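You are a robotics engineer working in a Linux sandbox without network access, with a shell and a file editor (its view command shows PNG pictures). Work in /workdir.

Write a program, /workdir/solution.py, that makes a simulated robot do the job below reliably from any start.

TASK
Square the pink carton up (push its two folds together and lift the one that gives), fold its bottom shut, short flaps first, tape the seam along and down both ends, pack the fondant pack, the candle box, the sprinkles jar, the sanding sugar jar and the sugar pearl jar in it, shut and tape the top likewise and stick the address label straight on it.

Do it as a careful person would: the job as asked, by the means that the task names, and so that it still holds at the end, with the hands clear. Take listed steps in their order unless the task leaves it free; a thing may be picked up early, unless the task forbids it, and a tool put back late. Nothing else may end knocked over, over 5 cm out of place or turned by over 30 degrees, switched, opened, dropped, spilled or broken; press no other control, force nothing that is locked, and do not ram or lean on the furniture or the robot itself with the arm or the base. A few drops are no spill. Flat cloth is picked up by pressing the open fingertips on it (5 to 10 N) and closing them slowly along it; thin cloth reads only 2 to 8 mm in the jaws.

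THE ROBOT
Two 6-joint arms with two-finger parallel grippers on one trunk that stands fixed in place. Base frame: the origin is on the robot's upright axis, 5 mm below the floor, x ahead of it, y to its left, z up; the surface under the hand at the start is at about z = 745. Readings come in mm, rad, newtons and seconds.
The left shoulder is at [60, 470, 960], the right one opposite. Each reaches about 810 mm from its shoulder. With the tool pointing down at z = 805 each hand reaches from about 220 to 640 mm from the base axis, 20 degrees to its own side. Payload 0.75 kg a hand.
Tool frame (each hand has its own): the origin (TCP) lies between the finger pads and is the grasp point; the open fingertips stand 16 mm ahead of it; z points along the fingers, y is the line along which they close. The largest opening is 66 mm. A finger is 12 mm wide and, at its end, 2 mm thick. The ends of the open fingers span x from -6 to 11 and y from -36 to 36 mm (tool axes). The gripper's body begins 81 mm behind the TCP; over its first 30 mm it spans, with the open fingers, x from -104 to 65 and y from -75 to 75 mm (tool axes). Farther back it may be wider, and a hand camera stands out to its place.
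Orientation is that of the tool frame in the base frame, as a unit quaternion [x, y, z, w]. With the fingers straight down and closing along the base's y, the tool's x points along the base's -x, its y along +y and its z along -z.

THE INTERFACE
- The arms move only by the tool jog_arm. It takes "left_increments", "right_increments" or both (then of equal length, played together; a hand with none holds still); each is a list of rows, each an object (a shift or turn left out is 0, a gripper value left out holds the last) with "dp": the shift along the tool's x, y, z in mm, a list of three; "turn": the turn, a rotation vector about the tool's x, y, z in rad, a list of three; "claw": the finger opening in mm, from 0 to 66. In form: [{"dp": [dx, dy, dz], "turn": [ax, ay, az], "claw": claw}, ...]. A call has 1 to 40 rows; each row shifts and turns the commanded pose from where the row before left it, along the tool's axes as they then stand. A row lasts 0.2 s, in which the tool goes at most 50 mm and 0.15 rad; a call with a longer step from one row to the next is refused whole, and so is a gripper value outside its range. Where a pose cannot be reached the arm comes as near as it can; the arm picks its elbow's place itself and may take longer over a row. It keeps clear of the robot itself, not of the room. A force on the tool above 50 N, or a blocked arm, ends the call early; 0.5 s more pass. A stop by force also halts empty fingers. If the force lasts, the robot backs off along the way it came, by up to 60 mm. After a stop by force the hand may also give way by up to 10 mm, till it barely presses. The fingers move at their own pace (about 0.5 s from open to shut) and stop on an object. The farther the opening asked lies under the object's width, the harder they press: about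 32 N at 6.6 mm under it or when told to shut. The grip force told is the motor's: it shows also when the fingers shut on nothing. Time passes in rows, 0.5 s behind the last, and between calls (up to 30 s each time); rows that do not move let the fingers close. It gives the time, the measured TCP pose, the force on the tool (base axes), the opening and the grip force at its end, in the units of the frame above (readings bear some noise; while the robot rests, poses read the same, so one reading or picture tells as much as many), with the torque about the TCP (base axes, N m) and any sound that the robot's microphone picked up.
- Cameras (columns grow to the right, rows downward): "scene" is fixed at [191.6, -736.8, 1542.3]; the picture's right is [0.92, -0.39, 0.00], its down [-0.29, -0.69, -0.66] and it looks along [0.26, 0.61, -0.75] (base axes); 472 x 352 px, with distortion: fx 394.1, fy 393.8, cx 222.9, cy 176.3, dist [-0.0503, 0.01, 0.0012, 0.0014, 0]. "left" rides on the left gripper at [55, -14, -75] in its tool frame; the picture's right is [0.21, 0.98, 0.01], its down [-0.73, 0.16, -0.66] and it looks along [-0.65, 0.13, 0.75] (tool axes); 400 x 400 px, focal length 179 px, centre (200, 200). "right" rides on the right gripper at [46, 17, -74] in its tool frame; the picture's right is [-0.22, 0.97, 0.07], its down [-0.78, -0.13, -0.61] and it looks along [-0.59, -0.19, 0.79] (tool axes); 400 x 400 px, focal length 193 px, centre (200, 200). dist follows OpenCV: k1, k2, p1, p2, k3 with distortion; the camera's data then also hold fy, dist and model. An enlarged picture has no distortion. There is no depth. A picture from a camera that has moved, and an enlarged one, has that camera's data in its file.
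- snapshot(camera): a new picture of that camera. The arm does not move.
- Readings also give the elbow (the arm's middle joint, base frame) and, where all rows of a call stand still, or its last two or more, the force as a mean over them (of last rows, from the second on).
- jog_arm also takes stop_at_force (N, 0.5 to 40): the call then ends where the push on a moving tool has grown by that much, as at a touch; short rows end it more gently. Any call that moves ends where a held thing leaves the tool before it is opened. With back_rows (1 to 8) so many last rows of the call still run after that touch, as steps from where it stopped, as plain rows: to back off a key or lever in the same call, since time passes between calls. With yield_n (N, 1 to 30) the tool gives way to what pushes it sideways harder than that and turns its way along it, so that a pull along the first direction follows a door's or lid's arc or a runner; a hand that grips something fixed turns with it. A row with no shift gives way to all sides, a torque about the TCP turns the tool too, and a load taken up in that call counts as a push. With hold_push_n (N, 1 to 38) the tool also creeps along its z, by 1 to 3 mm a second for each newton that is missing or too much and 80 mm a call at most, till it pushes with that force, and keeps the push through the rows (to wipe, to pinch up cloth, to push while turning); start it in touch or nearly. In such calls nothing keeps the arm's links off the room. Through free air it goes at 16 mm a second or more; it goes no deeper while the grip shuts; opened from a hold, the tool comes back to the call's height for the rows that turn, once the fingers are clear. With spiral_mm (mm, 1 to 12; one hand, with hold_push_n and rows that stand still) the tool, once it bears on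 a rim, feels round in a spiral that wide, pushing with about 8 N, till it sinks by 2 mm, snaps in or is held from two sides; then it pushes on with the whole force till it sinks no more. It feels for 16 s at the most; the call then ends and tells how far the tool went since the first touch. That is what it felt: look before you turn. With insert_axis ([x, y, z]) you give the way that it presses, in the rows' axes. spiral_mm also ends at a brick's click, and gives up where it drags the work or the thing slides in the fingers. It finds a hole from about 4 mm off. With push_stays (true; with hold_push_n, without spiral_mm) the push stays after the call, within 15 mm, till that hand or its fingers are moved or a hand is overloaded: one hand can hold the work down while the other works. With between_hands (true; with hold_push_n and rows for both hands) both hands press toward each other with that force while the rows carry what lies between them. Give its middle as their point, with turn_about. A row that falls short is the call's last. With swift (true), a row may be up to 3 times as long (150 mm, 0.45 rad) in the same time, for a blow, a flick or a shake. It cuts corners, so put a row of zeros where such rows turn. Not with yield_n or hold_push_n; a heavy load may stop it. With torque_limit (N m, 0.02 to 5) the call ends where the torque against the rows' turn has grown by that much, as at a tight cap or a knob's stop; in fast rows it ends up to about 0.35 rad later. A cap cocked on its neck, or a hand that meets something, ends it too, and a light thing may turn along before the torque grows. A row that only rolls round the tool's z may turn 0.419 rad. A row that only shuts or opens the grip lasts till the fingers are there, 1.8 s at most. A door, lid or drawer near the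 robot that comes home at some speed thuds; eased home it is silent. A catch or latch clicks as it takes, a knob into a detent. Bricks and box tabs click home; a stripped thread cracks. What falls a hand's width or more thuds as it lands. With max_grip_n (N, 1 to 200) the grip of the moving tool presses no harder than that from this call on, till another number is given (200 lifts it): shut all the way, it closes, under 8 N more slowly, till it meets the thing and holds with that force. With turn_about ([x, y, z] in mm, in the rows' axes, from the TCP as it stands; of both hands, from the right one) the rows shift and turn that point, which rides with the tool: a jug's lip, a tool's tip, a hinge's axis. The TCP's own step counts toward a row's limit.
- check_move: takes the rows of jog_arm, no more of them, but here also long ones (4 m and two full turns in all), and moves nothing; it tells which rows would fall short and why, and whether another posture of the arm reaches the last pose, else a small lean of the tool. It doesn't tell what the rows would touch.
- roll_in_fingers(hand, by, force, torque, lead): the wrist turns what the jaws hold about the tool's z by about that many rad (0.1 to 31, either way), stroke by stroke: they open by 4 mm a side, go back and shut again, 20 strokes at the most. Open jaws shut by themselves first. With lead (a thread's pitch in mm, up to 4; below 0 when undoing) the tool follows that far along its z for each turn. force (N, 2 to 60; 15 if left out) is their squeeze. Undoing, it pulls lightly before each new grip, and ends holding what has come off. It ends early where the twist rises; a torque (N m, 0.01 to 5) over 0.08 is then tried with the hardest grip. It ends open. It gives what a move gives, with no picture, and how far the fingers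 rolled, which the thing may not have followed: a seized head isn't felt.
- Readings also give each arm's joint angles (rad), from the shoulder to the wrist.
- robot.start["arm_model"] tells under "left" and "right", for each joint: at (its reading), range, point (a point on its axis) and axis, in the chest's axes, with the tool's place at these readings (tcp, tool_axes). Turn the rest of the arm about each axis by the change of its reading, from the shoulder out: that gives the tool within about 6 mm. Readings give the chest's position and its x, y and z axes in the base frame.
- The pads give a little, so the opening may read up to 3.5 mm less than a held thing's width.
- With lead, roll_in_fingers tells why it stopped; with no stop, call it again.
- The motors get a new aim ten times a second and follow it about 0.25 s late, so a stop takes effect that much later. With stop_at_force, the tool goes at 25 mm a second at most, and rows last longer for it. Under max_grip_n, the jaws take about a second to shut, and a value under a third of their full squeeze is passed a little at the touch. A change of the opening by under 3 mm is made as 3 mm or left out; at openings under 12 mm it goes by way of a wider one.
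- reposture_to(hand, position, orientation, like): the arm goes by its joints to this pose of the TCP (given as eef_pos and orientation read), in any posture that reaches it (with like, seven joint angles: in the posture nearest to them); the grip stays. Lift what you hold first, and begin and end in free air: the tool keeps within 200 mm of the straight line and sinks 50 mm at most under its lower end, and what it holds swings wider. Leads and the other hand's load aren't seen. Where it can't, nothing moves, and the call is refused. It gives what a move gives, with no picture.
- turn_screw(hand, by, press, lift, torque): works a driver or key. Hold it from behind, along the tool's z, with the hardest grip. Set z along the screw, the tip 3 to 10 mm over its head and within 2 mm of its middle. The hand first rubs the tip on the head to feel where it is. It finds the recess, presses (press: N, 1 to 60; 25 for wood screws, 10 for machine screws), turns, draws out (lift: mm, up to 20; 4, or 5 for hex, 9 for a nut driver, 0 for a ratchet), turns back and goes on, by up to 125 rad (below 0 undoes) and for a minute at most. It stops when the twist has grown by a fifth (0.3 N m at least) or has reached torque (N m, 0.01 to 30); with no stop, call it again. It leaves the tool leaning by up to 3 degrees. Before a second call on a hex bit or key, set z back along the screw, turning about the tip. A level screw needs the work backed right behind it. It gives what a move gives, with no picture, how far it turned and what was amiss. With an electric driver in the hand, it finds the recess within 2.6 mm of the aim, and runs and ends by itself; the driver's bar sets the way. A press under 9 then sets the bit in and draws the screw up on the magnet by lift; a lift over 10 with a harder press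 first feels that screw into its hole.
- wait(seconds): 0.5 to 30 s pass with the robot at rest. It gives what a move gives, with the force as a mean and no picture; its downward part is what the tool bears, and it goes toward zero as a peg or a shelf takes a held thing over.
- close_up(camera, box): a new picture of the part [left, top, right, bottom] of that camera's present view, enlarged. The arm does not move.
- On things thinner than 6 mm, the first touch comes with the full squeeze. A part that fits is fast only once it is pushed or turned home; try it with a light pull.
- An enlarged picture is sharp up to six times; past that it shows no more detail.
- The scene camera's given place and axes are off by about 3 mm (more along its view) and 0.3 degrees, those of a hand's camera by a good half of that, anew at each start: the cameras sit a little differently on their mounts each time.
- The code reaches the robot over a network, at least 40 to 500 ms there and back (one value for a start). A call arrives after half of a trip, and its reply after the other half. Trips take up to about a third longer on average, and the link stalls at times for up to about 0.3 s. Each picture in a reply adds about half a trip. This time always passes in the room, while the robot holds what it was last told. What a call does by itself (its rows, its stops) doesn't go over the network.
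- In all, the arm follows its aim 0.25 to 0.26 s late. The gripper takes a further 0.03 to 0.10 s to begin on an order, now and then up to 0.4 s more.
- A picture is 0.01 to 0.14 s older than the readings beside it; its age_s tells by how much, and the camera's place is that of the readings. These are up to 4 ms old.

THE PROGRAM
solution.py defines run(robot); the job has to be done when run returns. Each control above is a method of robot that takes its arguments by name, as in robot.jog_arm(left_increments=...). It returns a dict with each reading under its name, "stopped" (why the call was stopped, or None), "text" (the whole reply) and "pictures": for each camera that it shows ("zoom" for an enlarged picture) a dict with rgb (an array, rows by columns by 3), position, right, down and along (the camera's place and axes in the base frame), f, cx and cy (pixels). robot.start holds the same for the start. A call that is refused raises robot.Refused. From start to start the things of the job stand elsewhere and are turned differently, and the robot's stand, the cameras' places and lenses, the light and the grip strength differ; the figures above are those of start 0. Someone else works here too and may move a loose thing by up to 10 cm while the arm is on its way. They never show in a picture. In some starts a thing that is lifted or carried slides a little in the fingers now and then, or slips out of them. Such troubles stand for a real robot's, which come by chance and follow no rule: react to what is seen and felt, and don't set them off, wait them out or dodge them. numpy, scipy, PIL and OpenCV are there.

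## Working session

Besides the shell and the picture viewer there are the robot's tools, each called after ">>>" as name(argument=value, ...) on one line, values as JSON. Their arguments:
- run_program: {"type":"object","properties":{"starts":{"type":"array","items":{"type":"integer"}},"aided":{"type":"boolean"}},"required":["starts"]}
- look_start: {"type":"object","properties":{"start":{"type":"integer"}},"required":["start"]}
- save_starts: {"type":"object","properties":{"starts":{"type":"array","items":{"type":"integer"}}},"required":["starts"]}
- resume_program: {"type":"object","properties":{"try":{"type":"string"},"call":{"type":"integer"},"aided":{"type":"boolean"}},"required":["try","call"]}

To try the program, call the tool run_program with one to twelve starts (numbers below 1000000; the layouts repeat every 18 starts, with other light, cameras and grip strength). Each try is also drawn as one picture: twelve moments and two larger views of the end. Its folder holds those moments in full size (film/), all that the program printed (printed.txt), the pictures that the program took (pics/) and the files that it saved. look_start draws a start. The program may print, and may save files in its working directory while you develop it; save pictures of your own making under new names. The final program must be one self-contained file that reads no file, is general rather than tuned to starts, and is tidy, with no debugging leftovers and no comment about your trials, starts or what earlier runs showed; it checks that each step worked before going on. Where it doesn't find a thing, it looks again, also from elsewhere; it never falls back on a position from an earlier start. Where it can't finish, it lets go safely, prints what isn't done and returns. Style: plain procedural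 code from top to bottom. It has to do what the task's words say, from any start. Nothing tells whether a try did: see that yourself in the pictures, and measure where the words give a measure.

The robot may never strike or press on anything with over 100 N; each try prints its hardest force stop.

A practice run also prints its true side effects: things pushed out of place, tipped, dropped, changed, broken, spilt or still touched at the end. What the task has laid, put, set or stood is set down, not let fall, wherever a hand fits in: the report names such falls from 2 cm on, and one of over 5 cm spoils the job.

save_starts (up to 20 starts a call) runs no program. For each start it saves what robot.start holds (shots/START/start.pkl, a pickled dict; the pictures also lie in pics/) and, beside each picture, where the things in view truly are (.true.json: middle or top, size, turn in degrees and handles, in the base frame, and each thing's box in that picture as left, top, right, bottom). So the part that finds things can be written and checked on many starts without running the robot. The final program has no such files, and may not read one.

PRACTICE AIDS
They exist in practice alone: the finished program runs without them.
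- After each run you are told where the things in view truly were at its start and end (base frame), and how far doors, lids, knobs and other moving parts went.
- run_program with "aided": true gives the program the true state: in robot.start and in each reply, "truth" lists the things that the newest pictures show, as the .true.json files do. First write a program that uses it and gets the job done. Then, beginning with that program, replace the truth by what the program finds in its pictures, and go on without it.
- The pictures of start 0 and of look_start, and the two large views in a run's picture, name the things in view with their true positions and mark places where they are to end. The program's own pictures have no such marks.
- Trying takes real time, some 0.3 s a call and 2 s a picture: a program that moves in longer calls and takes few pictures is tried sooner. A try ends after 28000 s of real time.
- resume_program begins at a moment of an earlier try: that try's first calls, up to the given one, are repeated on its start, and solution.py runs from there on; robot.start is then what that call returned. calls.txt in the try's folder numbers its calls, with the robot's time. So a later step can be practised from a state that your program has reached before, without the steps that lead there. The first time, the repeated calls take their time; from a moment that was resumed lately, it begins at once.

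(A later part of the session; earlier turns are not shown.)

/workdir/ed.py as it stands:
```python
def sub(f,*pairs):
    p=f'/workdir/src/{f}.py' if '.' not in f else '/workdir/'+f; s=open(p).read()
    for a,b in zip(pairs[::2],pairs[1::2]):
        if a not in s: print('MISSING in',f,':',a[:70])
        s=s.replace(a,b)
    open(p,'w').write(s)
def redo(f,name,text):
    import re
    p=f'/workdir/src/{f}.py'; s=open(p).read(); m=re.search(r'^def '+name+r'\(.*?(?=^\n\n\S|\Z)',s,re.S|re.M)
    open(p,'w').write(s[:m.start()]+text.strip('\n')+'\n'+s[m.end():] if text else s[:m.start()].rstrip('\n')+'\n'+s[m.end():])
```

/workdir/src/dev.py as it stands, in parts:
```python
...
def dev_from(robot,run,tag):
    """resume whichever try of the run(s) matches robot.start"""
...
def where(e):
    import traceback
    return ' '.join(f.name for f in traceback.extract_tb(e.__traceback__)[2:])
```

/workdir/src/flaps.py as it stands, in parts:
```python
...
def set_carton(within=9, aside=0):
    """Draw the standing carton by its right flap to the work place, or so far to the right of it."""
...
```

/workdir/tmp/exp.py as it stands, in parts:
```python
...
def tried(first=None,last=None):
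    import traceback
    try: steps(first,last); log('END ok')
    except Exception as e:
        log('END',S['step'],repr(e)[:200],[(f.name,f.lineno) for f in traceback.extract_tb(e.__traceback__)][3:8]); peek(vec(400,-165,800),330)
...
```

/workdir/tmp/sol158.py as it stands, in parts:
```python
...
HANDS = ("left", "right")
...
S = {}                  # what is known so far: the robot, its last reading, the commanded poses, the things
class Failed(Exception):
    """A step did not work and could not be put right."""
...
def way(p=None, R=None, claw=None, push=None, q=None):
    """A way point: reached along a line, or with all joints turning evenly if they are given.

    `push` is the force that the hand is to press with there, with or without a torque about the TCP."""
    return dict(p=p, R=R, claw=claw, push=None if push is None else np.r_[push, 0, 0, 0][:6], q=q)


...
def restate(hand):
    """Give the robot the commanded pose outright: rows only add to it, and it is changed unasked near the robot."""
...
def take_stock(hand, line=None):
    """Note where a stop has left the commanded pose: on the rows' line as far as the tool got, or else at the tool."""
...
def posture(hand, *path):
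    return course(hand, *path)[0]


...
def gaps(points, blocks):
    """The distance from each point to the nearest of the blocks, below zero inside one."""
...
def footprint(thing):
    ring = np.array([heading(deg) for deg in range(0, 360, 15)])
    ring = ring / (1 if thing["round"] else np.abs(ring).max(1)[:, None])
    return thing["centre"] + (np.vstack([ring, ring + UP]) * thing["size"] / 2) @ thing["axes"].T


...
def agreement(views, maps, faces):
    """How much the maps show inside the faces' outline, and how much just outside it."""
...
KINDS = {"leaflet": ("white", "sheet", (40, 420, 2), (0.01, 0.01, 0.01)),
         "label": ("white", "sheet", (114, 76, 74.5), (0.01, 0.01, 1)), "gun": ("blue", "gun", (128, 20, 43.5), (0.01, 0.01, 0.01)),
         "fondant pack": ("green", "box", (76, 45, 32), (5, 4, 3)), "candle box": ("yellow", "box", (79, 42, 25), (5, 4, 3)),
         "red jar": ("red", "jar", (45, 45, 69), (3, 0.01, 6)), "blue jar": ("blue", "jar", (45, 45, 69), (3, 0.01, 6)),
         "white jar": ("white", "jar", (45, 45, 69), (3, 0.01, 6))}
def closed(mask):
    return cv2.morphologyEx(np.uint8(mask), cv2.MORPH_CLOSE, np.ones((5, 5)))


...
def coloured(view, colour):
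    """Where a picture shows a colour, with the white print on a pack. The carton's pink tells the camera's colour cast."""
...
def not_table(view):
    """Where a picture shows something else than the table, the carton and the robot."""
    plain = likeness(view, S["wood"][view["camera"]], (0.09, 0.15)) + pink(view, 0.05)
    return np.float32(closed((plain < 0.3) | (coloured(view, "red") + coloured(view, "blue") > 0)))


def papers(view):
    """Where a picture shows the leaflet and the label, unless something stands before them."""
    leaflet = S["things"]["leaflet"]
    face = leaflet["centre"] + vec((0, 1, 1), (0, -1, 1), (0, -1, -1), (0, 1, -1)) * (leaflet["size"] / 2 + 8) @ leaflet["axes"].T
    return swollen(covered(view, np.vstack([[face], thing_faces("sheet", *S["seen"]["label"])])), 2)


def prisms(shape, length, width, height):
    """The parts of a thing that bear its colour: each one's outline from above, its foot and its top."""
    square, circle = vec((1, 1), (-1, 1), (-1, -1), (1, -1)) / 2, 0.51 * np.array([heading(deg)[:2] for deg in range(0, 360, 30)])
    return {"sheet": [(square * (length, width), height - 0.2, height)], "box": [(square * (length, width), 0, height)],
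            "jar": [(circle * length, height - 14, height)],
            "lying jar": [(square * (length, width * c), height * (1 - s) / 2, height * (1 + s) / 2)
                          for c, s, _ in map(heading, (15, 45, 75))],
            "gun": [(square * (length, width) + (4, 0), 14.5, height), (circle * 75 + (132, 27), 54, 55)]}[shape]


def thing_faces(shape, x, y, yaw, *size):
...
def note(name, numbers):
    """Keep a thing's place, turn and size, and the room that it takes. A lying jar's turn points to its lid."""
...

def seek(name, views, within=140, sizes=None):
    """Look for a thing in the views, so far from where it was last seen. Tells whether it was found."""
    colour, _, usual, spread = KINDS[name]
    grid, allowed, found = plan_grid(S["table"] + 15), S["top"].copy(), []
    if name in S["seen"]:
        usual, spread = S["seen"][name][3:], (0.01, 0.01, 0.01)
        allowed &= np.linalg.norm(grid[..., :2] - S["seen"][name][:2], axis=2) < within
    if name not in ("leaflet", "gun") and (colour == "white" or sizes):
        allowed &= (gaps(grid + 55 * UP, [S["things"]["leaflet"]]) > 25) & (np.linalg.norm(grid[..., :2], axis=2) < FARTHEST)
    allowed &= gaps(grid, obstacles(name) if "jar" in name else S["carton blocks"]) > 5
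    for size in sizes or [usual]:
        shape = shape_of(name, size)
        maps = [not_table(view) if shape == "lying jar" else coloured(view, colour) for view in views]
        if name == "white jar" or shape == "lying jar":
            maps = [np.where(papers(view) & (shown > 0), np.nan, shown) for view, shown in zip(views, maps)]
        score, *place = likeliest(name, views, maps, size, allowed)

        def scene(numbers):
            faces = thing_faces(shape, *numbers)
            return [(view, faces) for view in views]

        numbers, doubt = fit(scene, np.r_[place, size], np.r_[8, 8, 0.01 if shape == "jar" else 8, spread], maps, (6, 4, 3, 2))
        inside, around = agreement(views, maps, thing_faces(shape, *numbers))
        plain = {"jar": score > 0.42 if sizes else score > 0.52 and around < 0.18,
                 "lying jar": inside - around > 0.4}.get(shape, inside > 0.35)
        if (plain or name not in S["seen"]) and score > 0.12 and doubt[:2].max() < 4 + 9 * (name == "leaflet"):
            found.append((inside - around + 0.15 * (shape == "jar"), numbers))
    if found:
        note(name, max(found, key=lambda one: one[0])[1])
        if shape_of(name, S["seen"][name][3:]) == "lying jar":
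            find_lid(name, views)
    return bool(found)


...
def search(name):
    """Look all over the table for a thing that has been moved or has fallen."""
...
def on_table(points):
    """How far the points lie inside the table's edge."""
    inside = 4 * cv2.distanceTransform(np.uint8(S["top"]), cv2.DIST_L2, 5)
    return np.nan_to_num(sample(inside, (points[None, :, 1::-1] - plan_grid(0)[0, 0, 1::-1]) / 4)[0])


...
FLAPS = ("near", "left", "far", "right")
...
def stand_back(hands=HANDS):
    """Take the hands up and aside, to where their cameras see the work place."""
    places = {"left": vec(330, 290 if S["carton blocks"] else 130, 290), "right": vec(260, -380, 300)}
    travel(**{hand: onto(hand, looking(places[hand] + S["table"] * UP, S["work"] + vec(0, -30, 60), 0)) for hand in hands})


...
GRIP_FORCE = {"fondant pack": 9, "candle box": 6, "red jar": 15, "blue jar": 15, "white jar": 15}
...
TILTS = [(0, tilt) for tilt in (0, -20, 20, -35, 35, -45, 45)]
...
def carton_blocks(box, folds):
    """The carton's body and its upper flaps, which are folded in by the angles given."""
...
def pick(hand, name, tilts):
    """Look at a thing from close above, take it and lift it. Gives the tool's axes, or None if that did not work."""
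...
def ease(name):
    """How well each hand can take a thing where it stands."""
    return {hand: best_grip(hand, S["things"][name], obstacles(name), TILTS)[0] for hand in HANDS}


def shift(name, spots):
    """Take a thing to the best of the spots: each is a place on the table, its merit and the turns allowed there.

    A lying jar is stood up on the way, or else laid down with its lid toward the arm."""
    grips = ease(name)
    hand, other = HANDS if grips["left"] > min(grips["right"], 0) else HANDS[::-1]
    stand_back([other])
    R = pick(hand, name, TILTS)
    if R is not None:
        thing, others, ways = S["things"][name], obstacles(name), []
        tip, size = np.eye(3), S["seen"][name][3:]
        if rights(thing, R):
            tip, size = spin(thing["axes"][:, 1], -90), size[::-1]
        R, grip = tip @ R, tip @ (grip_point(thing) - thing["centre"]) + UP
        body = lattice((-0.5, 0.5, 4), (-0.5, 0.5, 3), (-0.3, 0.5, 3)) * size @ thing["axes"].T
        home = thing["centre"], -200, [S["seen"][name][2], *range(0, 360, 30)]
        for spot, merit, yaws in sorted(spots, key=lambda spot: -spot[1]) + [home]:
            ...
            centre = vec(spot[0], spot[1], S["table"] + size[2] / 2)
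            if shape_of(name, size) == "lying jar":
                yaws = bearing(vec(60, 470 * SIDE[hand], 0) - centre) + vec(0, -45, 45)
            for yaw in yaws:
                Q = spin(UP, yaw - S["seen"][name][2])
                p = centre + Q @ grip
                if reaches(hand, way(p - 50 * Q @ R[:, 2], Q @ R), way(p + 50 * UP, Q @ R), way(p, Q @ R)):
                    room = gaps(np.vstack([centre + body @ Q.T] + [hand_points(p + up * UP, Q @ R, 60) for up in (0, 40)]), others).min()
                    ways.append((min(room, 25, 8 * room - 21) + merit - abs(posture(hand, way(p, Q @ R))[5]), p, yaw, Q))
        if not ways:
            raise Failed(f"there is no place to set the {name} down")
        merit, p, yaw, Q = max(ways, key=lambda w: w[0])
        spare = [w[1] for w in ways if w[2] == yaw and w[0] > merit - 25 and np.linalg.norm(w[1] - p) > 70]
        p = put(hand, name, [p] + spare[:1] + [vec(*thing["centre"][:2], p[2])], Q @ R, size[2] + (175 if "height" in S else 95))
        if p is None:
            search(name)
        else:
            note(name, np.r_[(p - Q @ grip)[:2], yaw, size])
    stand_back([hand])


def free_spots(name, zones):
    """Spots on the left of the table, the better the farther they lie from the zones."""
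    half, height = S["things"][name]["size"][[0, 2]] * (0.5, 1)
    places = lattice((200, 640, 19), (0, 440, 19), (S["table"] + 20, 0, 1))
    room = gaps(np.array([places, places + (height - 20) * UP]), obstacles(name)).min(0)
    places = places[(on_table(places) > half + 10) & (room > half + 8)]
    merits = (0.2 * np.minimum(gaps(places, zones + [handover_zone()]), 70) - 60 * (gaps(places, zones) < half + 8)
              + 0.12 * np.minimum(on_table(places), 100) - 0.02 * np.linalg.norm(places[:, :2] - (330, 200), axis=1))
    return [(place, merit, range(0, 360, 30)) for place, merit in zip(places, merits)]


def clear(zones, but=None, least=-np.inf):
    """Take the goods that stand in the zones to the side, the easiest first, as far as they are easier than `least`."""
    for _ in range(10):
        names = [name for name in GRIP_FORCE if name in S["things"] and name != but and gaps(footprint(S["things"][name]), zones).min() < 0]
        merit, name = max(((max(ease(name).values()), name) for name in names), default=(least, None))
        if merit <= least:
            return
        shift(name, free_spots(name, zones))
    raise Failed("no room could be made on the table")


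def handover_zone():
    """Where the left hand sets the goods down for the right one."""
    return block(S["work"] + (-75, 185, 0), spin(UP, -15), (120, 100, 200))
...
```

```bash
cd /workdir && cat > tmp/e.py <<'E'
from ed import *
sub('things','''    return np.float32(closed((plain < 0.3) | (coloured(view, "red") + coloured(view, "blue") > 0)))''',
'''    return np.float32(closed((plain < 0.3) | (sum(coloured(view, colour) for colour in ("red", "blue", "white")) > 0)))''',
'''            "jar": [(circle * length, height - 14, height)],
''','''            "jar": [(circle * length, height - 14, height)], "whole jar": [(0.97 * circle * length, 0, height)],
''',
'''def seek(name, views''','''def showing(name, shape, views):
    """For each view, where it may show a thing in that shape: a jar's lid and a pack by their colour, a jar's body by any."""
    maps = [not_table(view) if " jar" in shape else coloured(view, KINDS[name][0]) for view in views]
    if name == "white jar" or " jar" in shape:
        maps = [np.where(papers(view) & (shown > 0), np.nan, shown) for view, shown in zip(views, maps)]
    return maps


def seek(name, views''',
'''        maps = [not_table(view) if shape == "lying jar" else coloured(view, colour) for view in views]
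        if name == "white jar" or shape == "lying jar":
            maps = [np.where(papers(view) & (shown > 0), np.nan, shown) for view, shown in zip(views, maps)]
''','''        maps = showing(name, shape, views)
''',
'''        if (plain or name not in S["seen"]) and''','''        if shape == "jar" and sizes:
            inside, around = agreement(views, showing(name, "whole jar", views), thing_faces("whole jar", *numbers))
        if (plain or name not in S["seen"]) and''',
'''inside - around + 0.15 * (shape == "jar")''','inside - around')
sub('goods','''def shift(name, spots):
    """Take a thing to the best of the spots: each is a place on the table, its merit and the turns allowed there.

    A lying jar is stood up on the way, or else laid down with its lid toward the arm."""''','''def shift(name, spots, zones=()):
    """Take a thing to the best of the spots, out of the zones if it can be. Tells whether it was set down there.

    A spot is a place on the table, its merit and the turns allowed there. A lying jar is stood up on the way,
    or else laid down with its lid toward the arm."""''',
'''    R = pick(hand, name, TILTS)
    if R is not None:''','''    p, R = None, pick(hand, name, TILTS)
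    if R is not None:''',
'''                    ways.append((min(room, 25, 8 * room - 21) + merit - abs(posture(hand, way(p, Q @ R))[5]), p, yaw, Q))''',
'''                    cost = 45 * (gaps(centre + body @ Q.T, zones).min() < 6) + abs(posture(hand, way(p, Q @ R))[5])
                    ways.append((min(room, 25, 8 * room - 21) + merit - cost, p, yaw, Q))''',
'''            note(name, np.r_[(p - Q @ grip)[:2], yaw, size])
    stand_back([hand])
''','''            note(name, np.r_[(p - Q @ grip)[:2], yaw, size])
    stand_back([hand])
    return p is not None
''',
'''    half, height = S["things"][name]["size"][[0, 2]] * (0.5, 1)
''','''    length, width, height = S["things"][name]["size"]
''',
'''(on_table(places) > half + 10) & (room > half + 8)]''','''(on_table(places) > length / 2 + 10) & (room > width / 2 + 8)]''',
'''- 60 * (gaps(places, zones) < half + 8)''','''- 15 * (gaps(places, zones) < width / 2 + 8)''')
redo('goods','clear','''
def clear(zones, but=None, least=-np.inf):
    """Take the goods that stand in the zones to the side, the easiest first, as far as they are easier than `least`."""
    goods = [name for name in GRIP_FORCE if name in S["things"] and name != but]
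    for _ in range(15):
        names = [name for name in goods if gaps(footprint(S["things"][name]), zones).min() < 0]
        merit, name = max(((max(ease(name).values()), name) for name in names), default=(least, None))
        if merit <= least:
            return
        if shift(name, free_spots(name, zones), zones):
            goods.remove(name)
    raise Failed("no room could be made on the table")
''')
E
PYTHONPATH=. python3 tmp/e.py; cat <<'E' | ./all.sh
def run(robot):
    dev_from(robot,'159_start134','splay'); tried('pack','pack')
E
```

```text
(no output)
```

>>> resume_program(try="159_start134", call=323, aided=true)

```text
start 134: the program ran to its end; ended at 922 s after 252 calls; force stops 0; side effects: none; picture: runs/164_start134/film.png
truly, at the start (base frame, mm): fondant pack middle [339.0, -40.0, 760.0], turned -94.0 degrees; pink carton inside top [484.0, -271.0, 821.0], turned -98.0 degrees; candle box middle [327.0, 94.0, 755.0], turned 73.0 degrees; sprinkles jar middle [426.0, 39.0, 780.0], turned 176.0 degrees; sanding sugar jar middle [406.0, -61.0, 780.0], turned -87.0 degrees; sugar pearl jar middle [475.0, 134.0, 780.0], turned 33.0 degrees; address label middle [574.0, -16.0, 818.0], turned -116.0 degrees; pink carton back bottom flap middle [419.0, -413.0, 754.0], turned to 0.0 degrees (shut 90.0, open 0.0); pink carton front bottom flap middle [440.0, -265.0, 745.0], turned to 0.0 degrees (shut 90.0, open 0.0); pink carton left bottom flap middle [448.0, -231.0, 751.0], turned to 0.0 degrees (shut 90.0, open 0.0); pink carton back wall middle [507.0, -426.0, 754.0], turned to 178.0 degrees (shut 90.0, open 0.0); pink carton left wall middle [533.0, -242.0, 751.0], turned to 2.0 degrees (shut 90.0, open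 0.0); label feeder middle [597.0, -27.0, 780.0], turned -116.0 degrees; pink carton left top flap middle [617.0, -254.0, 751.0], turned to 0.0 degrees (shut 90.0, open 0.0); pink carton back top flap middle [595.0, -438.0, 754.0], turned to 0.0 degrees (shut 90.0, open 0.0); pink carton front top flap middle [616.0, -289.0, 745.0], turned to 0.0 degrees (shut 90.0, open 0.0)
truly, at the end (base frame, mm): pink carton middle [393.0, -299.0, 795.0], turned 167.0 degrees; fondant pack middle [413.0, -233.0, 764.0], turned -101.0 degrees; pink carton inside top [411.0, -224.0, 751.0], turned 167.0 degrees; candle box middle [414.0, -232.0, 792.0], turned 77.0 degrees; sprinkles jar middle [468.0, -270.0, 787.0], turned -148.0 degrees; sanding sugar jar middle [486.0, -199.0, 787.0], turned -52.0 degrees; sugar pearl jar middle [354.0, -211.0, 787.0], turned 52.0 degrees; address label middle [574.0, -16.0, 818.0], turned -116.0 degrees; pink carton front top flap middle [386.0, -327.0, 871.0], turned to -49.7 degrees (shut 90.0, open 0.0); pink carton right top flap middle [277.0, -191.0, 867.0], turned to -50.1 degrees (shut 90.0, open 0.0); pink carton right wall middle [305.0, -199.0, 795.0], turned to 92.4 degrees (shut 90.0, open 0.0); pink carton back top flap middle [442.0, -121.0, 868.0], turned to -54.7 degrees (shut 90.0, open 0.0); pink carton right bottom flap middle [342.0, -209.0, 749.0], turned to 89.9 degrees (shut 90.0, open 0.0); pink carton front bottom flap middle [402.0, -262.0, 745.0], turned to 90.1 degrees (shut 90.0, open 0.0); pink carton left top flap middle [550.0, -258.0, 868.0], turned to -46.5 degrees (shut 90.0, open 0.0); pink carton back wall middle [435.0, -151.0, 795.0], turned to 87.6 degrees (shut 90.0, open 0.0)
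truly, parts that move: pink carton back bottom flap turns from 90 (shut) to 0 (open) degrees: 0 at the start, -0.3 to 90.3 on the way, 90.2 at the end; pink carton front bottom flap turns from 90 (shut) to 0 (open) degrees: 0 at the start, -0.6 to 90.3 on the way, 90.1 at the end; pink carton left bottom flap turns from 90 (shut) to 0 (open) degrees: 0 at the start, -0.6 to 106.7 on the way, 89.9 at the end; pink carton back wall turns from 90 (shut) to 0 (open) degrees: 178 at the start, 45 to 178 on the way, 87.6 at the end; pink carton left wall turns from 90 (shut) to 0 (open) degrees: 2 at the start, 2 to 135 on the way, 92.4 at the end; pink carton left top flap turns from 90 (shut) to 0 (open) degrees: 0 at the start, -95.4 to 0.9 on the way, -46.5 at the end; pink carton back top flap turns from 90 (shut) to 0 (open) degrees: 0 at the start, -109.4 to 3.4 on the way, -54.7 at the end; pink carton front top flap turns from 90 (shut) to 0 (open) degrees: 0 at the start, -100.6 to 11.9 on the way, -49.7 at the end
```

```bash
cd /workdir && grep "shift\|MARK\|grip \|END\|RETRY" runs/164_start134/log.txt | cut -c1-150; cat <<'E' | ./all.sh
def run(robot):
    dev_from(robot,'159_start129','blue')
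    for h in HANDS: take_stock(h); restate(h)
    box=set_carton(18, 60)
    S["carton blocks"] = carton_blocks(box, dict(zip(FLAPS, S["standing"][4:])))
    search('white jar'); tried('pack','pack')
E
```

```text
[343] grip candle box t=591.1 | l p[326  93 762] e[-1  0 -2] F[ 0 -1  1] M[-2  0  0] w43.4
shift candle box left 33 [444.4  48.9 765.3]
[357] grip fondant pack t=617.2 | l p[566 170 773] e[ 3  0 -1] F[-6  3  2] M[ 1  1 -1] w45.6
shift fondant pack left 87 [343.9  34.5 774.8]
[375] grip fondant pack t=642.9 | r p[342  33 769] e[ 0 -2 -4] F[ -4 -10   1] M[1 1 1] w45.6
MARK fondant call 385 t 657.0 10:33:32
[398] grip candle box t=676.4 | l p[446  49 765] e[ 3 -3  1] F[-4  4  1] M[ 0 -2  1] w0.0
[427] grip candle box t=718.4 | l p[446 -30 763] e[ 1 -1  0] F[-4  5  2] M[1 1 0] w45.1
shift candle box left 76 [293.6   1.4 765.3]
[445] grip candle box t=746.1 | r p[292   0 761] e[ 1 -1 -3] F[1 4 3] M[-2 -1 -1] w43.7
MARK candle call 455 t 759.9 10:34:51
[467] grip red jar t=774.9 | l p[324 193 808] e[-1  0 -1] F[-1  1  2] M[-2  0  1] w45.4
shift red jar left 87 [324.6  39.7 810.8]
[485] grip red jar t=800.4 | r p[323  37 804] e[ 0 -3 -5] F[3 7 2] M[-1  2  2] w44.6
MARK red call 495 t 814.5 10:35:37
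[507] grip blue jar t=828.7 | l p[394 172 806] e[ 0  0 -2] F[ 0 -1  2] M[-1  0  2] w44.6
shift blue jar left 87 [324.6  39.7 810.1]
[524] grip blue jar t=852.8 | r p[319  37 802] e[-1 -4 -7] F[ -7 -15   1] M[ 0 -2  0] w44.6
MARK blue call 534 t 866.8 10:36:23
[546] grip white jar t=880.6 | l p[475 133 805] e[ 0  0 -4] F[ 5 -5  2] M[0 2 1] w44.6
shift white jar left 87 [324.6  39.7 810. ]
[564] grip white jar t=906.1 | r p[323  35 807] e[ 1 -1 -2] F[0 0 2] M[1 0 1] w44.9
MARK white call 574 t 920.0 10:37:13
MARK pack call 575 t 922.2 10:37:14
END ok
```

>>> resume_program(try="158_start129", call=1550, aided=true)

```text
start 129: the program ran to its end; ended at 2798 s after 87 calls; force stops 0; side effects: none; picture: runs/165_start129/film.png
truly, at the start (base frame, mm): pink carton middle [387.0, -174.0, 737.0], turned -60.0 degrees; fondant pack middle [299.0, 43.0, 752.0], turned 70.0 degrees; pink carton inside top [348.0, -196.0, 814.0], turned -60.0 degrees; candle box middle [336.0, 198.0, 748.0], turned -94.0 degrees; sprinkles jar middle [394.0, 181.0, 772.0], turned 176.0 degrees; sanding sugar jar middle [403.0, 18.0, 772.0], turned 20.0 degrees; sugar pearl jar middle [532.0, -29.0, 772.0], turned 3.0 degrees; address label middle [538.0, 110.0, 811.0], turned -71.0 degrees; pink carton left bottom flap middle [296.0, -186.0, 744.0], turned to 0.0 degrees (shut 90.0, open 0.0); pink carton left wall middle [369.0, -143.0, 744.0], turned to 2.0 degrees (shut 90.0, open 0.0); pink carton front bottom flap middle [310.0, -218.0, 737.0], turned to 0.0 degrees (shut 90.0, open 0.0); pink carton left top flap middle [443.0, -101.0, 744.0], turned to 0.0 degrees (shut 90.0, open 0.0); pink carton front top flap middle [464.0, -129.0, 737.0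], turned to 0.0 degrees (shut 90.0, open 0.0); pink carton back bottom flap middle [385.0, -348.0, 747.0], turned to 0.0 degrees (shut 90.0, open 0.0); pink carton back wall middle [462.0, -304.0, 747.0], turned to 178.0 degrees (shut 90.0, open 0.0); pink carton back top flap middle [539.0, -259.0, 747.0], turned to 0.0 degrees (shut 90.0, open 0.0)
truly, at the end (base frame, mm): pink carton middle [398.0, -298.0, 788.0], turned 165.0 degrees; fondant pack middle [412.0, -234.0, 755.0], turned -103.0 degrees; candle box middle [416.0, -232.0, 784.0], turned 76.0 degrees; sprinkles jar middle [470.0, -267.0, 779.0], turned 159.0 degrees; sanding sugar jar middle [487.0, -204.0, 779.0], turned -127.0 degrees; sugar pearl jar middle [357.0, -207.0, 779.0], turned 123.0 degrees; address label middle [538.0, 110.0, 811.0], turned -71.0 degrees; pink carton front top flap middle [391.0, -327.0, 863.0], turned to -50.6 degrees (shut 90.0, open 0.0); pink carton right top flap middle [282.0, -189.0, 862.0], turned to -45.0 degrees (shut 90.0, open 0.0); pink carton right wall middle [308.0, -195.0, 788.0], turned to 88.9 degrees (shut 90.0, open 0.0); pink carton back top flap middle [442.0, -119.0, 862.0], turned to -52.9 degrees (shut 90.0, open 0.0); label feeder middle [562.0, 119.0, 773.0], turned -71.0 degrees; pink carton right bottom flap middle [345.0, -204.0, 741.0], turned to 89.8 degrees (shut 90.0, open 0.0); pink carton front bottom flap middle [408.0, -261.0, 738.0], turned to 90.1 degrees (shut 90.0, open 0.0); pink carton left top flap middle [551.0, -258.0, 862.0], turned to -44.8 degrees (shut 90.0, open 0.0); pink carton back wall middle [434.0, -149.0, 788.0], turned to 91.1 degrees (shut 90.0, open 0.0)
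truly, parts that move: pink carton left bottom flap turns from 90 (shut) to 0 (open) degrees: 0 at the start, 0 to 89.8 on the way, 89.8 at the end; pink carton left wall turns from 90 (shut) to 0 (open) degrees: 2 at the start, 2 to 88.9 on the way, 88.9 at the end; pink carton front bottom flap turns from 90 (shut) to 0 (open) degrees: 0 at the start, 0 to 90.1 on the way, 90.1 at the end; pink carton left top flap turns from 90 (shut) to 0 (open) degrees: 0 at the start, -44.9 to 0 on the way, -44.8 at the end; pink carton front top flap turns from 90 (shut) to 0 (open) degrees: 0 at the start, -50.7 to 0 on the way, -50.6 at the end; pink carton back bottom flap turns from 90 (shut) to 0 (open) degrees: 0 at the start, 0 to 90.1 on the way, 90.1 at the end; pink carton back wall turns from 90 (shut) to 0 (open) degrees: 178 at the start, 91.1 to 178 on the way, 91.1 at the end; pink carton back top flap turns from 90 (shut) to 0 (open) degrees: 0 at the start, -52.9 to 0 on the way, -52.9 at the end
```

```bash
cd /workdir && grep "shift\|MARK\|grip \|END\|RETRY\|seen\|lid" runs/165_start129/log.txt | cut -c1-150
```

```text
[506] seen white jar [308. -57. -90.] err [-4.5 -7.5  0. ] sc 0.60 [0.2 0.3] jar 0.76 0.18
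[506] seen white jar [313. -51.  83.] err [ 0.1 -1.8  0. ] sc 0.74 [0.2 0.2] lying jar 0.66 0.00
lid [ nan  nan -5.3 -4.8 -3.8] [  nan   nan  -5.6  -5.3 -29.7]
[515] seen white jar [308. -64.  85.] err [ -4.4 -14.7   0. ] sc 0.66 [0.2 0.4] lying jar 0.69 0.03
lid [-4.8 -3.2] [-35.9 -30. ]
[525] seen white jar [309. -63.  85.] err [ -4.1 -13.    0. ] sc 0.68 [0.2 0.3] lying jar 0.72 0.03
lid [-0.1 -3.6] [-35.2 -30.2]
[528] grip white jar t=2713.9 | l p[313 -49 765] e[4 0 0] F[-4  7  3] M[ 0 -1  2] w44.3
shift white jar left 48 [324.2 199.  789. ]
[543] seen white jar [325. 192. -90.] err [ 2.6 -1.1  0. ] sc 0.77 [0.1 0.1] jar 0.87 0.00
[546] grip white jar t=2751.1 | l p[323 193 803] e[-1  1 -2] F[-1  0  2] M[ 0 -1 -1] w44.3
shift white jar left 87 [320.7  25.2 805.9]
[560] seen white jar [319.  23. -90.] err [ 0.6 -1.   0. ] sc 0.58 [0.1 0.1] jar 0.56 0.00
[563] grip white jar t=2780.4 | r p[320  23 801] e[ 2  0 -3] F[ 0 -1  3] M[ 0 -1  0] w44.3
MARK white call 573 t 2794.7 10:39:25
MARK pack call 574 t 2798.3 10:39:26
END ok
```

```bash
cd /workdir && python3 strip.py && cp solution.py tmp/sol166.py && wc -l solution.py && python3 -m pyflakes solution.py
```

```text
unused globals set()
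S keys used once ['gun home']
2249 lines; longest 139 ; over 140: 0
2248 solution.py
python3.13: No module named pyflakes
```

>>> run_program(starts=[141,142,143,144,145,146,147,148,149,150,151,152])

```text
start 141: the program ran to its end; ended at 1401 s after 731 calls; force stops 0; side effects: none; picture: runs/166_start141/film.png
truly, at the start (base frame, mm): fondant pack middle [389.0, 227.0, 749.0], turned 123.0 degrees; pink carton inside top [442.0, -211.0, 811.0], turned -107.0 degrees; candle box middle [366.0, 110.0, 744.0], turned 145.0 degrees; sprinkles jar middle [599.0, 181.0, 768.0], turned -33.0 degrees; sanding sugar jar middle [572.0, -86.0, 768.0], turned 169.0 degrees; sugar pearl jar middle [514.0, -95.0, 768.0], turned -19.0 degrees; address label middle [595.0, 52.0, 807.0], turned -94.0 degrees; pink carton back bottom flap middle [356.0, -342.0, 743.0], turned to 0.0 degrees (shut 90.0, open 0.0); pink carton front bottom flap middle [400.0, -199.0, 734.0], turned to 0.0 degrees (shut 90.0, open 0.0); pink carton left bottom flap middle [414.0, -166.0, 741.0], turned to 0.0 degrees (shut 90.0, open 0.0); pink carton right bottom flap middle [350.0, -377.0, 737.0], turned to -0.0 degrees (shut 90.0, open 0.0); pink carton back wall middle [441.0, -368.0, 743.0], turned to 178.0 degrees (shut 90.0, open 0.0); pink carton left wall middle [495.0, -191.0, 741.0], turned to 2.0 degrees (shut 90.0, open 0.0); pink carton right wall middle [431.0, -402.0, 737.0], turned to 2.0 degrees (shut 90.0, open 0.0); pink carton back top flap middle [526.0, -393.0, 743.0], turned to 0.0 degrees (shut 90.0, open 0.0); pink carton left top flap middle [576.0, -215.0, 741.0], turned to 0.0 degrees (shut 90.0, open 0.0)
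truly, at the end (base frame, mm): pink carton middle [396.0, -243.0, 785.0], turned 162.0 degrees; address label middle [434.0, -164.0, 837.0], turned -107.0 degrees; pink carton front top flap middle [408.0, -207.0, 835.0], turned to 90.2 degrees (shut 90.0, open 0.0); pink carton right top flap middle [352.0, -150.0, 831.0], turned to 90.0 degrees (shut 90.0, open 0.0); pink carton back top flap middle [438.0, -135.0, 835.0], turned to 90.3 degrees (shut 90.0, open 0.0); pink carton back wall middle [450.0, -99.0, 785.0], turned to 87.9 degrees (shut 90.0, open 0.0); pink carton right wall middle [317.0, -136.0, 785.0], turned to 92.1 degrees (shut 90.0, open 0.0); pink carton left top flap middle [493.0, -193.0, 831.0], turned to 90.0 degrees (shut 90.0, open 0.0); label feeder middle [621.0, 50.0, 770.0], turned -94.0 degrees; pink carton left wall middle [529.0, -206.0, 785.0], turned to 92.1 degrees (shut 90.0, open 0.0); blue tape gun middle [525.0, -574.0, 761.0], turned -7.0 degrees
truly, parts that move: pink carton back bottom flap turns from 90 (shut) to 0 (open) degrees: 0 at the start, -0.8 to 90.3 on the way, 90 at the end; pink carton front bottom flap turns from 90 (shut) to 0 (open) degrees: 0 at the start, -1.4 to 90.3 on the way, 90 at the end; pink carton left bottom flap turns from 90 (shut) to 0 (open) degrees: 0 at the start, -0.8 to 107.2 on the way, 89.7 at the end; pink carton right bottom flap turns from 90 (shut) to 0 (open) degrees: -0 at the start, -0 to 155.3 on the way, 89.7 at the end; pink carton back wall turns from 90 (shut) to 0 (open) degrees: 178 at the start, 45 to 178 on the way, 87.9 at the end; pink carton left wall turns from 90 (shut) to 0 (open) degrees: 2 at the start, 2 to 135 on the way, 92.1 at the end; pink carton right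 wall turns from 90 (shut) to 0 (open) degrees: 2 at the start, 2 to 135 on the way, 92.1 at the end; pink carton back top flap turns from 90 (shut) to 0 (open) degrees: 0 at the start, -106.9 to 90.3 on the way, 90.3 at the end
The carton is packed, taped and labelled.

start 142: the program ran to its end; ended at 1138 s after 673 calls; force stops 0; side effects: none; picture: runs/166_start142/film.png
truly, at the start (base frame, mm): fondant pack middle [431.0, 40.0, 764.0], turned -167.0 degrees; pink carton inside top [367.0, -191.0, 826.0], turned -95.0 degrees; candle box middle [553.0, 25.0, 759.0], turned 20.0 degrees; sprinkles jar middle [324.0, 0.0, 781.0], turned 46.0 degrees; sanding sugar jar middle [340.0, 153.0, 781.0], turned -125.0 degrees; sugar pearl jar middle [424.0, 273.0, 781.0], turned -120.0 degrees; address label middle [548.0, 162.0, 822.0], turned -95.0 degrees; label feeder middle [574.0, 160.0, 785.0], turned -95.0 degrees; pink carton left bottom flap middle [330.0, -152.0, 755.0], turned to 0.0 degrees (shut 90.0, open 0.0); pink carton front bottom flap middle [323.0, -187.0, 749.0], turned to 0.0 degrees (shut 90.0, open 0.0); pink carton left wall middle [414.0, -160.0, 755.0], turned to 2.0 degrees (shut 90.0, open 0.0); pink carton back bottom flap middle [309.0, -336.0, 758.0], turned to 0.0 degrees (shut 90.0, open 0.0); pink carton left top flap middle [499.0, -167.0, 755.0], turned to 0.0 degrees (shut 90.0, open 0.0); pink carton front top flap middle [500.0, -203.0, 749.0], turned to 0.0 degrees (shut 90.0, open 0.0); pink carton back wall middle [398.0, -344.0, 758.0], turned to 178.0 degrees (shut 90.0, open 0.0); pink carton right bottom flap middle [310.0, -371.0, 751.0], turned to -0.0 degrees (shut 90.0, open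 0.0)
truly, at the end (base frame, mm): pink carton middle [395.0, -247.0, 799.0], turned 164.0 degrees; address label middle [425.0, -159.0, 852.0], turned -105.0 degrees; pink carton front top flap middle [405.0, -210.0, 850.0], turned to 90.2 degrees (shut 90.0, open 0.0); pink carton right top flap middle [347.0, -155.0, 846.0], turned to 90.0 degrees (shut 90.0, open 0.0); pink carton back top flap middle [432.0, -138.0, 850.0], turned to 90.3 degrees (shut 90.0, open 0.0); pink carton right wall middle [311.0, -143.0, 799.0], turned to 92.3 degrees (shut 90.0, open 0.0); pink carton back wall middle [442.0, -101.0, 799.0], turned to 87.7 degrees (shut 90.0, open 0.0); label feeder middle [574.0, 160.0, 785.0], turned -95.0 degrees; pink carton left top flap middle [490.0, -192.0, 846.0], turned to 90.0 degrees (shut 90.0, open 0.0); pink carton left wall middle [526.0, -204.0, 799.0], turned to 92.3 degrees (shut 90.0, open 0.0)
truly, parts that move: pink carton left bottom flap turns from 90 (shut) to 0 (open) degrees: 0 at the start, -0.5 to 107.4 on the way, 89.7 at the end; pink carton front bottom flap turns from 90 (shut) to 0 (open) degrees: 0 at the start, -1.2 to 90.3 on the way, 90 at the end; pink carton left wall turns from 90 (shut) to 0 (open) degrees: 2 at the start, 2 to 135 on the way, 92.3 at the end; pink carton back bottom flap turns from 90 (shut) to 0 (open) degrees: 0 at the start, -0.6 to 90.4 on the way, 90 at the end; pink carton left top flap turns from 90 (shut) to 0 (open) degrees: 0 at the start, -94.5 to 108.4 on the way, 90 at the end; pink carton front top flap turns from 90 (shut) to 0 (open) degrees: 0 at the start, -99.2 to 90.3 on the way, 90.2 at the end; pink carton back wall turns from 90 (shut) to 0 (open) degrees: 178 at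 the start, 45 to 178 on the way, 87.7 at the end; pink carton right bottom flap turns from 90 (shut) to 0 (open) degrees: -0 at the start, -0 to 161.1 on the way, 89.7 at the end
The carton is packed, taped and labelled.

start 143: the program ran to its end; ended at 1204 s after 646 calls; force stops 0; side effects: none; picture: runs/166_start143/film.png
truly, at the start (base frame, mm): pink carton middle [375.0, -167.0, 735.0], turned -69.0 degrees; fondant pack middle [277.0, 55.0, 749.0], turned -88.0 degrees; pink carton inside top [333.0, -182.0, 812.0], turned -69.0 degrees; candle box middle [285.0, 232.0, 746.0], turned 36.0 degrees; sprinkles jar middle [388.0, 296.0, 767.0], turned -170.0 degrees; sanding sugar jar middle [401.0, 43.0, 767.0], turned 103.0 degrees; sugar pearl jar middle [505.0, 5.0, 767.0], turned -114.0 degrees; address label middle [545.0, 165.0, 808.0], turned -98.0 degrees; pink carton left bottom flap middle [283.0, -164.0, 742.0], turned to 0.0 degrees (shut 90.0, open 0.0); pink carton left wall middle [363.0, -134.0, 742.0], turned to 2.0 degrees (shut 90.0, open 0.0); pink carton front bottom flap middle [292.0, -198.0, 735.0], turned to 0.0 degrees (shut 90.0, open 0.0); pink carton left top flap middle [442.0, -104.0, 742.0], turned to 0.0 degrees (shut 90.0, open 0.0); pink carton back bottom flap middle [345.0, -338.0, 744.0], turned to 0.0 degrees (shut 90.0, open 0.0); pink carton front top flap middle [458.0, -135.0, 735.0], turned to 0.0 degrees (shut 90.0, open 0.0); pink carton back wall middle [428.0, -307.0, 744.0], turned to 178.0 degrees (shut 90.0, open 0.0); label feeder middle [570.0, 161.0, 771.0], turned -98.0 degrees
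truly, at the end (base frame, mm): pink carton middle [397.0, -243.0, 786.0], turned 164.0 degrees; address label middle [427.0, -160.0, 838.0], turned -106.0 degrees; pink carton front top flap middle [408.0, -206.0, 836.0], turned to 90.2 degrees (shut 90.0, open 0.0); pink carton right top flap middle [348.0, -150.0, 832.0], turned to 90.0 degrees (shut 90.0, open 0.0); pink carton back top flap middle [431.0, -133.0, 836.0], turned to 90.3 degrees (shut 90.0, open 0.0); pink carton back wall middle [441.0, -96.0, 786.0], turned to 89.5 degrees (shut 90.0, open 0.0); label feeder middle [570.0, 161.0, 771.0], turned -98.0 degrees; pink carton right wall middle [312.0, -139.0, 786.0], turned to 90.5 degrees (shut 90.0, open 0.0); pink carton left top flap middle [490.0, -189.0, 832.0], turned to 90.0 degrees (shut 90.0, open 0.0); blue tape gun middle [467.0, -565.0, 762.0], turned -26.0 degrees; pink carton left wall middle [527.0, -200.0, 786.0], turned to 90.5 degrees (shut 90.0, open 0.0)
truly, parts that move: pink carton left bottom flap turns from 90 (shut) to 0 (open) degrees: 0 at the start, -0.4 to 106.2 on the way, 89.7 at the end; pink carton left wall turns from 90 (shut) to 0 (open) degrees: 2 at the start, 2 to 135 on the way, 90.5 at the end; pink carton front bottom flap turns from 90 (shut) to 0 (open) degrees: 0 at the start, -1.5 to 90.3 on the way, 90 at the end; pink carton left top flap turns from 90 (shut) to 0 (open) degrees: 0 at the start, -93.2 to 108.3 on the way, 90 at the end; pink carton back bottom flap turns from 90 (shut) to 0 (open) degrees: 0 at the start, -2.2 to 90.3 on the way, 90 at the end; pink carton front top flap turns from 90 (shut) to 0 (open) degrees: 0 at the start, -100.3 to 90.3 on the way, 90.2 at the end; pink carton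 back wall turns from 90 (shut) to 0 (open) degrees: 178 at the start, 45 to 178 on the way, 89.5 at the end; pink carton back top flap turns from 90 (shut) to 0 (open) degrees: 0 at the start, -109.8 to 90.3 on the way, 90.3 at the end
The carton is packed, taped and labelled.

start 144: the program ran to its end; ended at 1209 s after 702 calls; force stops 0; side effects: none; picture: runs/166_start144/film.png
truly, at the start (base frame, mm): fondant pack middle [335.0, 125.0, 762.0], turned 91.0 degrees; pink carton inside top [444.0, -167.0, 823.0], turned -100.0 degrees; candle box middle [331.0, 8.0, 757.0], turned -79.0 degrees; sprinkles jar middle [350.0, 213.0, 781.0], turned 161.0 degrees; sanding sugar jar middle [493.0, 210.0, 781.0], turned -149.0 degrees; sugar pearl jar middle [492.0, -29.0, 781.0], turned 38.0 degrees; address label middle [577.0, 89.0, 820.0], turned -91.0 degrees; pink carton left bottom flap middle [411.0, -125.0, 753.0], turned to 0.0 degrees (shut 90.0, open 0.0); pink carton front bottom flap middle [401.0, -159.0, 747.0], turned to 0.0 degrees (shut 90.0, open 0.0); pink carton left wall middle [494.0, -140.0, 753.0], turned to 2.0 degrees (shut 90.0, open 0.0); pink carton back bottom flap middle [374.0, -307.0, 756.0], turned to 0.0 degrees (shut 90.0, open 0.0); pink carton back wall middle [462.0, -322.0, 756.0], turned to 178.0 degrees (shut 90.0, open 0.0); pink carton left top flap middle [578.0, -155.0, 753.0], turned to 0.0 degrees (shut 90.0, open 0.0); pink carton front top flap middle [576.0, -190.0, 747.0], turned to 0.0 degrees (shut 90.0, open 0.0); pink carton back top flap middle [549.0, -338.0, 756.0], turned to 0.0 degrees (shut 90.0, open 0.0); label feeder middle [603.0, 88.0, 782.0], turned -91.0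 degrees
truly, at the end (base frame, mm): pink carton middle [403.0, -236.0, 797.0], turned 163.0 degrees; address label middle [436.0, -154.0, 850.0], turned -106.0 degrees; pink carton front top flap middle [414.0, -199.0, 848.0], turned to 90.2 degrees (shut 90.0, open 0.0); pink carton right top flap middle [355.0, -141.0, 844.0], turned to 90.0 degrees (shut 90.0, open 0.0); pink carton back top flap middle [436.0, -125.0, 848.0], turned to 90.3 degrees (shut 90.0, open 0.0); pink carton back wall middle [447.0, -88.0, 797.0], turned to 90.3 degrees (shut 90.0, open 0.0); pink carton right wall middle [318.0, -130.0, 797.0], turned to 89.7 degrees (shut 90.0, open 0.0); pink carton left top flap middle [496.0, -183.0, 844.0], turned to 90.0 degrees (shut 90.0, open 0.0); label feeder middle [603.0, 88.0, 782.0], turned -91.0 degrees; pink carton left wall middle [532.0, -194.0, 797.0], turned to 89.7 degrees (shut 90.0, open 0.0); blue tape gun middle [498.0, -591.0, 774.0], turned 43.0 degrees
truly, parts that move: pink carton left bottom flap turns from 90 (shut) to 0 (open) degrees: 0 at the start, 0 to 106.9 on the way, 89.7 at the end; pink carton front bottom flap turns from 90 (shut) to 0 (open) degrees: 0 at the start, -0.4 to 90.3 on the way, 90 at the end; pink carton left wall turns from 90 (shut) to 0 (open) degrees: 2 at the start, 2 to 135 on the way, 89.7 at the end; pink carton back bottom flap turns from 90 (shut) to 0 (open) degrees: 0 at the start, 0 to 90.3 on the way, 90 at the end; pink carton back wall turns from 90 (shut) to 0 (open) degrees: 178 at the start, 45 to 178 on the way, 90.3 at the end; pink carton left top flap turns from 90 (shut) to 0 (open) degrees: 0 at the start, -90.9 to 104.9 on the way, 90 at the end; pink carton front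 top flap turns from 90 (shut) to 0 (open) degrees: 0 at the start, -100.4 to 90.3 on the way, 90.2 at the end; pink carton back top flap turns from 90 (shut) to 0 (open) degrees: 0 at the start, -112.2 to 90.3 on the way, 90.3 at the end
The carton is packed, taped and labelled.

start 145: the program ran to its end; ended at 1292 s after 673 calls; force stops 0; side effects: none; picture: runs/166_start145/film.png
truly, at the start (base frame, mm): pink carton middle [431.0, -185.0, 736.0], turned -88.0 degrees; fondant pack middle [353.0, 140.0, 750.0], turned -71.0 degrees; pink carton inside top [387.0, -186.0, 812.0], turned -88.0 degrees; candle box middle [511.0, 8.0, 747.0], turned 154.0 degrees; sprinkles jar middle [305.0, -38.0, 768.0], turned 50.0 degrees; sanding sugar jar middle [304.0, 281.0, 768.0], turned -28.0 degrees; sugar pearl jar middle [390.0, 57.0, 768.0], turned 79.0 degrees; address label middle [454.0, 171.0, 809.0], turned -67.0 degrees; pink carton left bottom flap middle [345.0, -153.0, 742.0], turned to 0.0 degrees (shut 90.0, open 0.0); pink carton front bottom flap middle [343.0, -188.0, 736.0], turned to 0.0 degrees (shut 90.0, open 0.0); pink carton left wall middle [430.0, -150.0, 742.0], turned to 2.0 degrees (shut 90.0, open 0.0); pink carton back bottom flap middle [348.0, -338.0, 745.0], turned to 0.0 degrees (shut 90.0, open 0.0); label feeder middle [478.0, 181.0, 771.0], turned -67.0 degrees; pink carton back wall middle [437.0, -335.0, 745.0], turned to 178.0 degrees (shut 90.0, open 0.0); pink carton left top flap middle [515.0, -146.0, 742.0], turned to 0.0 degrees (shut 90.0, open 0.0); pink carton front top flap middle [520.0, -181.0, 736.0], turned to 0.0 degrees (shut 90.0, open 0.0)
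truly, at the end (base frame, mm): pink carton middle [401.0, -240.0, 786.0], turned 166.0 degrees; address label middle [427.0, -160.0, 839.0], turned -105.0 degrees; label feeder middle [478.0, 181.0, 771.0], turned -67.0 degrees; pink carton front top flap middle [411.0, -203.0, 837.0], turned to 90.2 degrees (shut 90.0, open 0.0); pink carton right top flap middle [351.0, -150.0, 833.0], turned to 90.0 degrees (shut 90.0, open 0.0); pink carton back top flap middle [435.0, -129.0, 837.0], turned to 90.3 degrees (shut 90.0, open 0.0); pink carton back wall middle [445.0, -92.0, 786.0], turned to 87.6 degrees (shut 90.0, open 0.0); pink carton right wall middle [315.0, -139.0, 786.0], turned to 92.4 degrees (shut 90.0, open 0.0); pink carton left top flap middle [495.0, -182.0, 833.0], turned to 90.0 degrees (shut 90.0, open 0.0); pink carton left wall middle [531.0, -193.0, 786.0], turned to 92.4 degrees (shut 90.0, open 0.0)
truly, parts that move: pink carton left bottom flap turns from 90 (shut) to 0 (open) degrees: 0 at the start, -0.5 to 104.5 on the way, 89.7 at the end; pink carton front bottom flap turns from 90 (shut) to 0 (open) degrees: 0 at the start, -1.4 to 90.3 on the way, 90 at the end; pink carton left wall turns from 90 (shut) to 0 (open) degrees: 2 at the start, 2 to 135 on the way, 92.4 at the end; pink carton back bottom flap turns from 90 (shut) to 0 (open) degrees: 0 at the start, 0 to 90.3 on the way, 90 at the end; pink carton back wall turns from 90 (shut) to 0 (open) degrees: 178 at the start, 45 to 178 on the way, 87.6 at the end; pink carton left top flap turns from 90 (shut) to 0 (open) degrees: 0 at the start, -94.4 to 107.3 on the way, 90 at the end; pink carton front top flap turns from 90 (shut) to 0 (open) degrees: 0 at the start, -102.2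 to 90.3 on the way, 90.2 at the end; pink carton right bottom flap turns from 90 (shut) to 0 (open) degrees: -0 at the start, -0 to 155.8 on the way, 89.7 at the end
The carton is packed, taped and labelled.

start 146: the program ran to its end; ended at 1191 s after 710 calls; force stops 0; side effects: none; picture: runs/166_start146/film.png
truly, at the start (base frame, mm): pink carton middle [354.0, -135.0, 741.0], turned -96.0 degrees; fondant pack middle [385.0, 251.0, 756.0], turned -107.0 degrees; pink carton inside top [309.0, -130.0, 818.0], turned -96.0 degrees; candle box middle [335.0, 92.0, 752.0], turned -175.0 degrees; sprinkles jar middle [454.0, 344.0, 773.0], turned 17.0 degrees; sanding sugar jar middle [473.0, 228.0, 773.0], turned 97.0 degrees; sugar pearl jar middle [448.0, 120.0, 773.0], turned -7.0 degrees; address label middle [573.0, 160.0, 815.0], turned -107.0 degrees; pink carton left bottom flap middle [272.0, -91.0, 748.0], turned to 0.0 degrees (shut 90.0, open 0.0); pink carton front bottom flap middle [265.0, -126.0, 741.0], turned to 0.0 degrees (shut 90.0, open 0.0); pink carton left wall middle [357.0, -100.0, 748.0], turned to 2.0 degrees (shut 90.0, open 0.0); pink carton left top flap middle [442.0, -108.0, 748.0], turned to 0.0 degrees (shut 90.0, open 0.0); pink carton back bottom flap middle [250.0, -275.0, 751.0], turned to 0.0 degrees (shut 90.0, open 0.0); pink carton front top flap middle [442.0, -143.0, 741.0], turned to 0.0 degrees (shut 90.0, open 0.0); pink carton back wall middle [339.0, -284.0, 751.0], turned to 178.0 degrees (shut 90.0, open 0.0); pink carton back top flap middle [427.0, -293.0, 751.0], turned to 0.0 degrees (shut 90.0, open 0.0)
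truly, at the end (base frame, mm): pink carton middle [388.0, -236.0, 792.0], turned 166.0 degrees; address label middle [423.0, -148.0, 845.0], turned -102.0 degrees; pink carton front top flap middle [398.0, -199.0, 843.0], turned to 90.2 degrees (shut 90.0, open 0.0); pink carton right top flap middle [338.0, -146.0, 839.0], turned to 90.0 degrees (shut 90.0, open 0.0); pink carton back top flap middle [423.0, -126.0, 843.0], turned to 90.3 degrees (shut 90.0, open 0.0); pink carton back wall middle [432.0, -89.0, 792.0], turned to 87.6 degrees (shut 90.0, open 0.0); pink carton right wall middle [302.0, -135.0, 792.0], turned to 92.4 degrees (shut 90.0, open 0.0); pink carton left top flap middle [482.0, -179.0, 839.0], turned to 90.0 degrees (shut 90.0, open 0.0); label feeder middle [598.0, 152.0, 777.0], turned -107.0 degrees; blue tape gun middle [474.0, -533.0, 769.0], turned -40.0 degrees; pink carton left wall middle [519.0, -190.0, 792.0], turned to 92.4 degrees (shut 90.0, open 0.0)
truly, parts that move: pink carton left bottom flap turns from 90 (shut) to 0 (open) degrees: 0 at the start, 0 to 106.1 on the way, 89.7 at the end; pink carton front bottom flap turns from 90 (shut) to 0 (open) degrees: 0 at the start, -1.5 to 90.3 on the way, 90 at the end; pink carton left wall turns from 90 (shut) to 0 (open) degrees: 2 at the start, 2 to 135 on the way, 92.4 at the end; pink carton left top flap turns from 90 (shut) to 0 (open) degrees: 0 at the start, -95 to 107.8 on the way, 90 at the end; pink carton back bottom flap turns from 90 (shut) to 0 (open) degrees: 0 at the start, -4.1 to 90.3 on the way, 90 at the end; pink carton front top flap turns from 90 (shut) to 0 (open) degrees: 0 at the start, -98.7 to 90.3 on the way, 90.2 at the end; pink carton back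 wall turns from 90 (shut) to 0 (open) degrees: 178 at the start, 45 to 178 on the way, 87.6 at the end; pink carton back top flap turns from 90 (shut) to 0 (open) degrees: 0 at the start, -112.7 to 90.3 on the way, 90.3 at the end
The carton is packed, taped and labelled.

start 147: the program ran to its end; ended at 1151 s after 660 calls; force stops 0; side effects: none; picture: runs/166_start147/film.png
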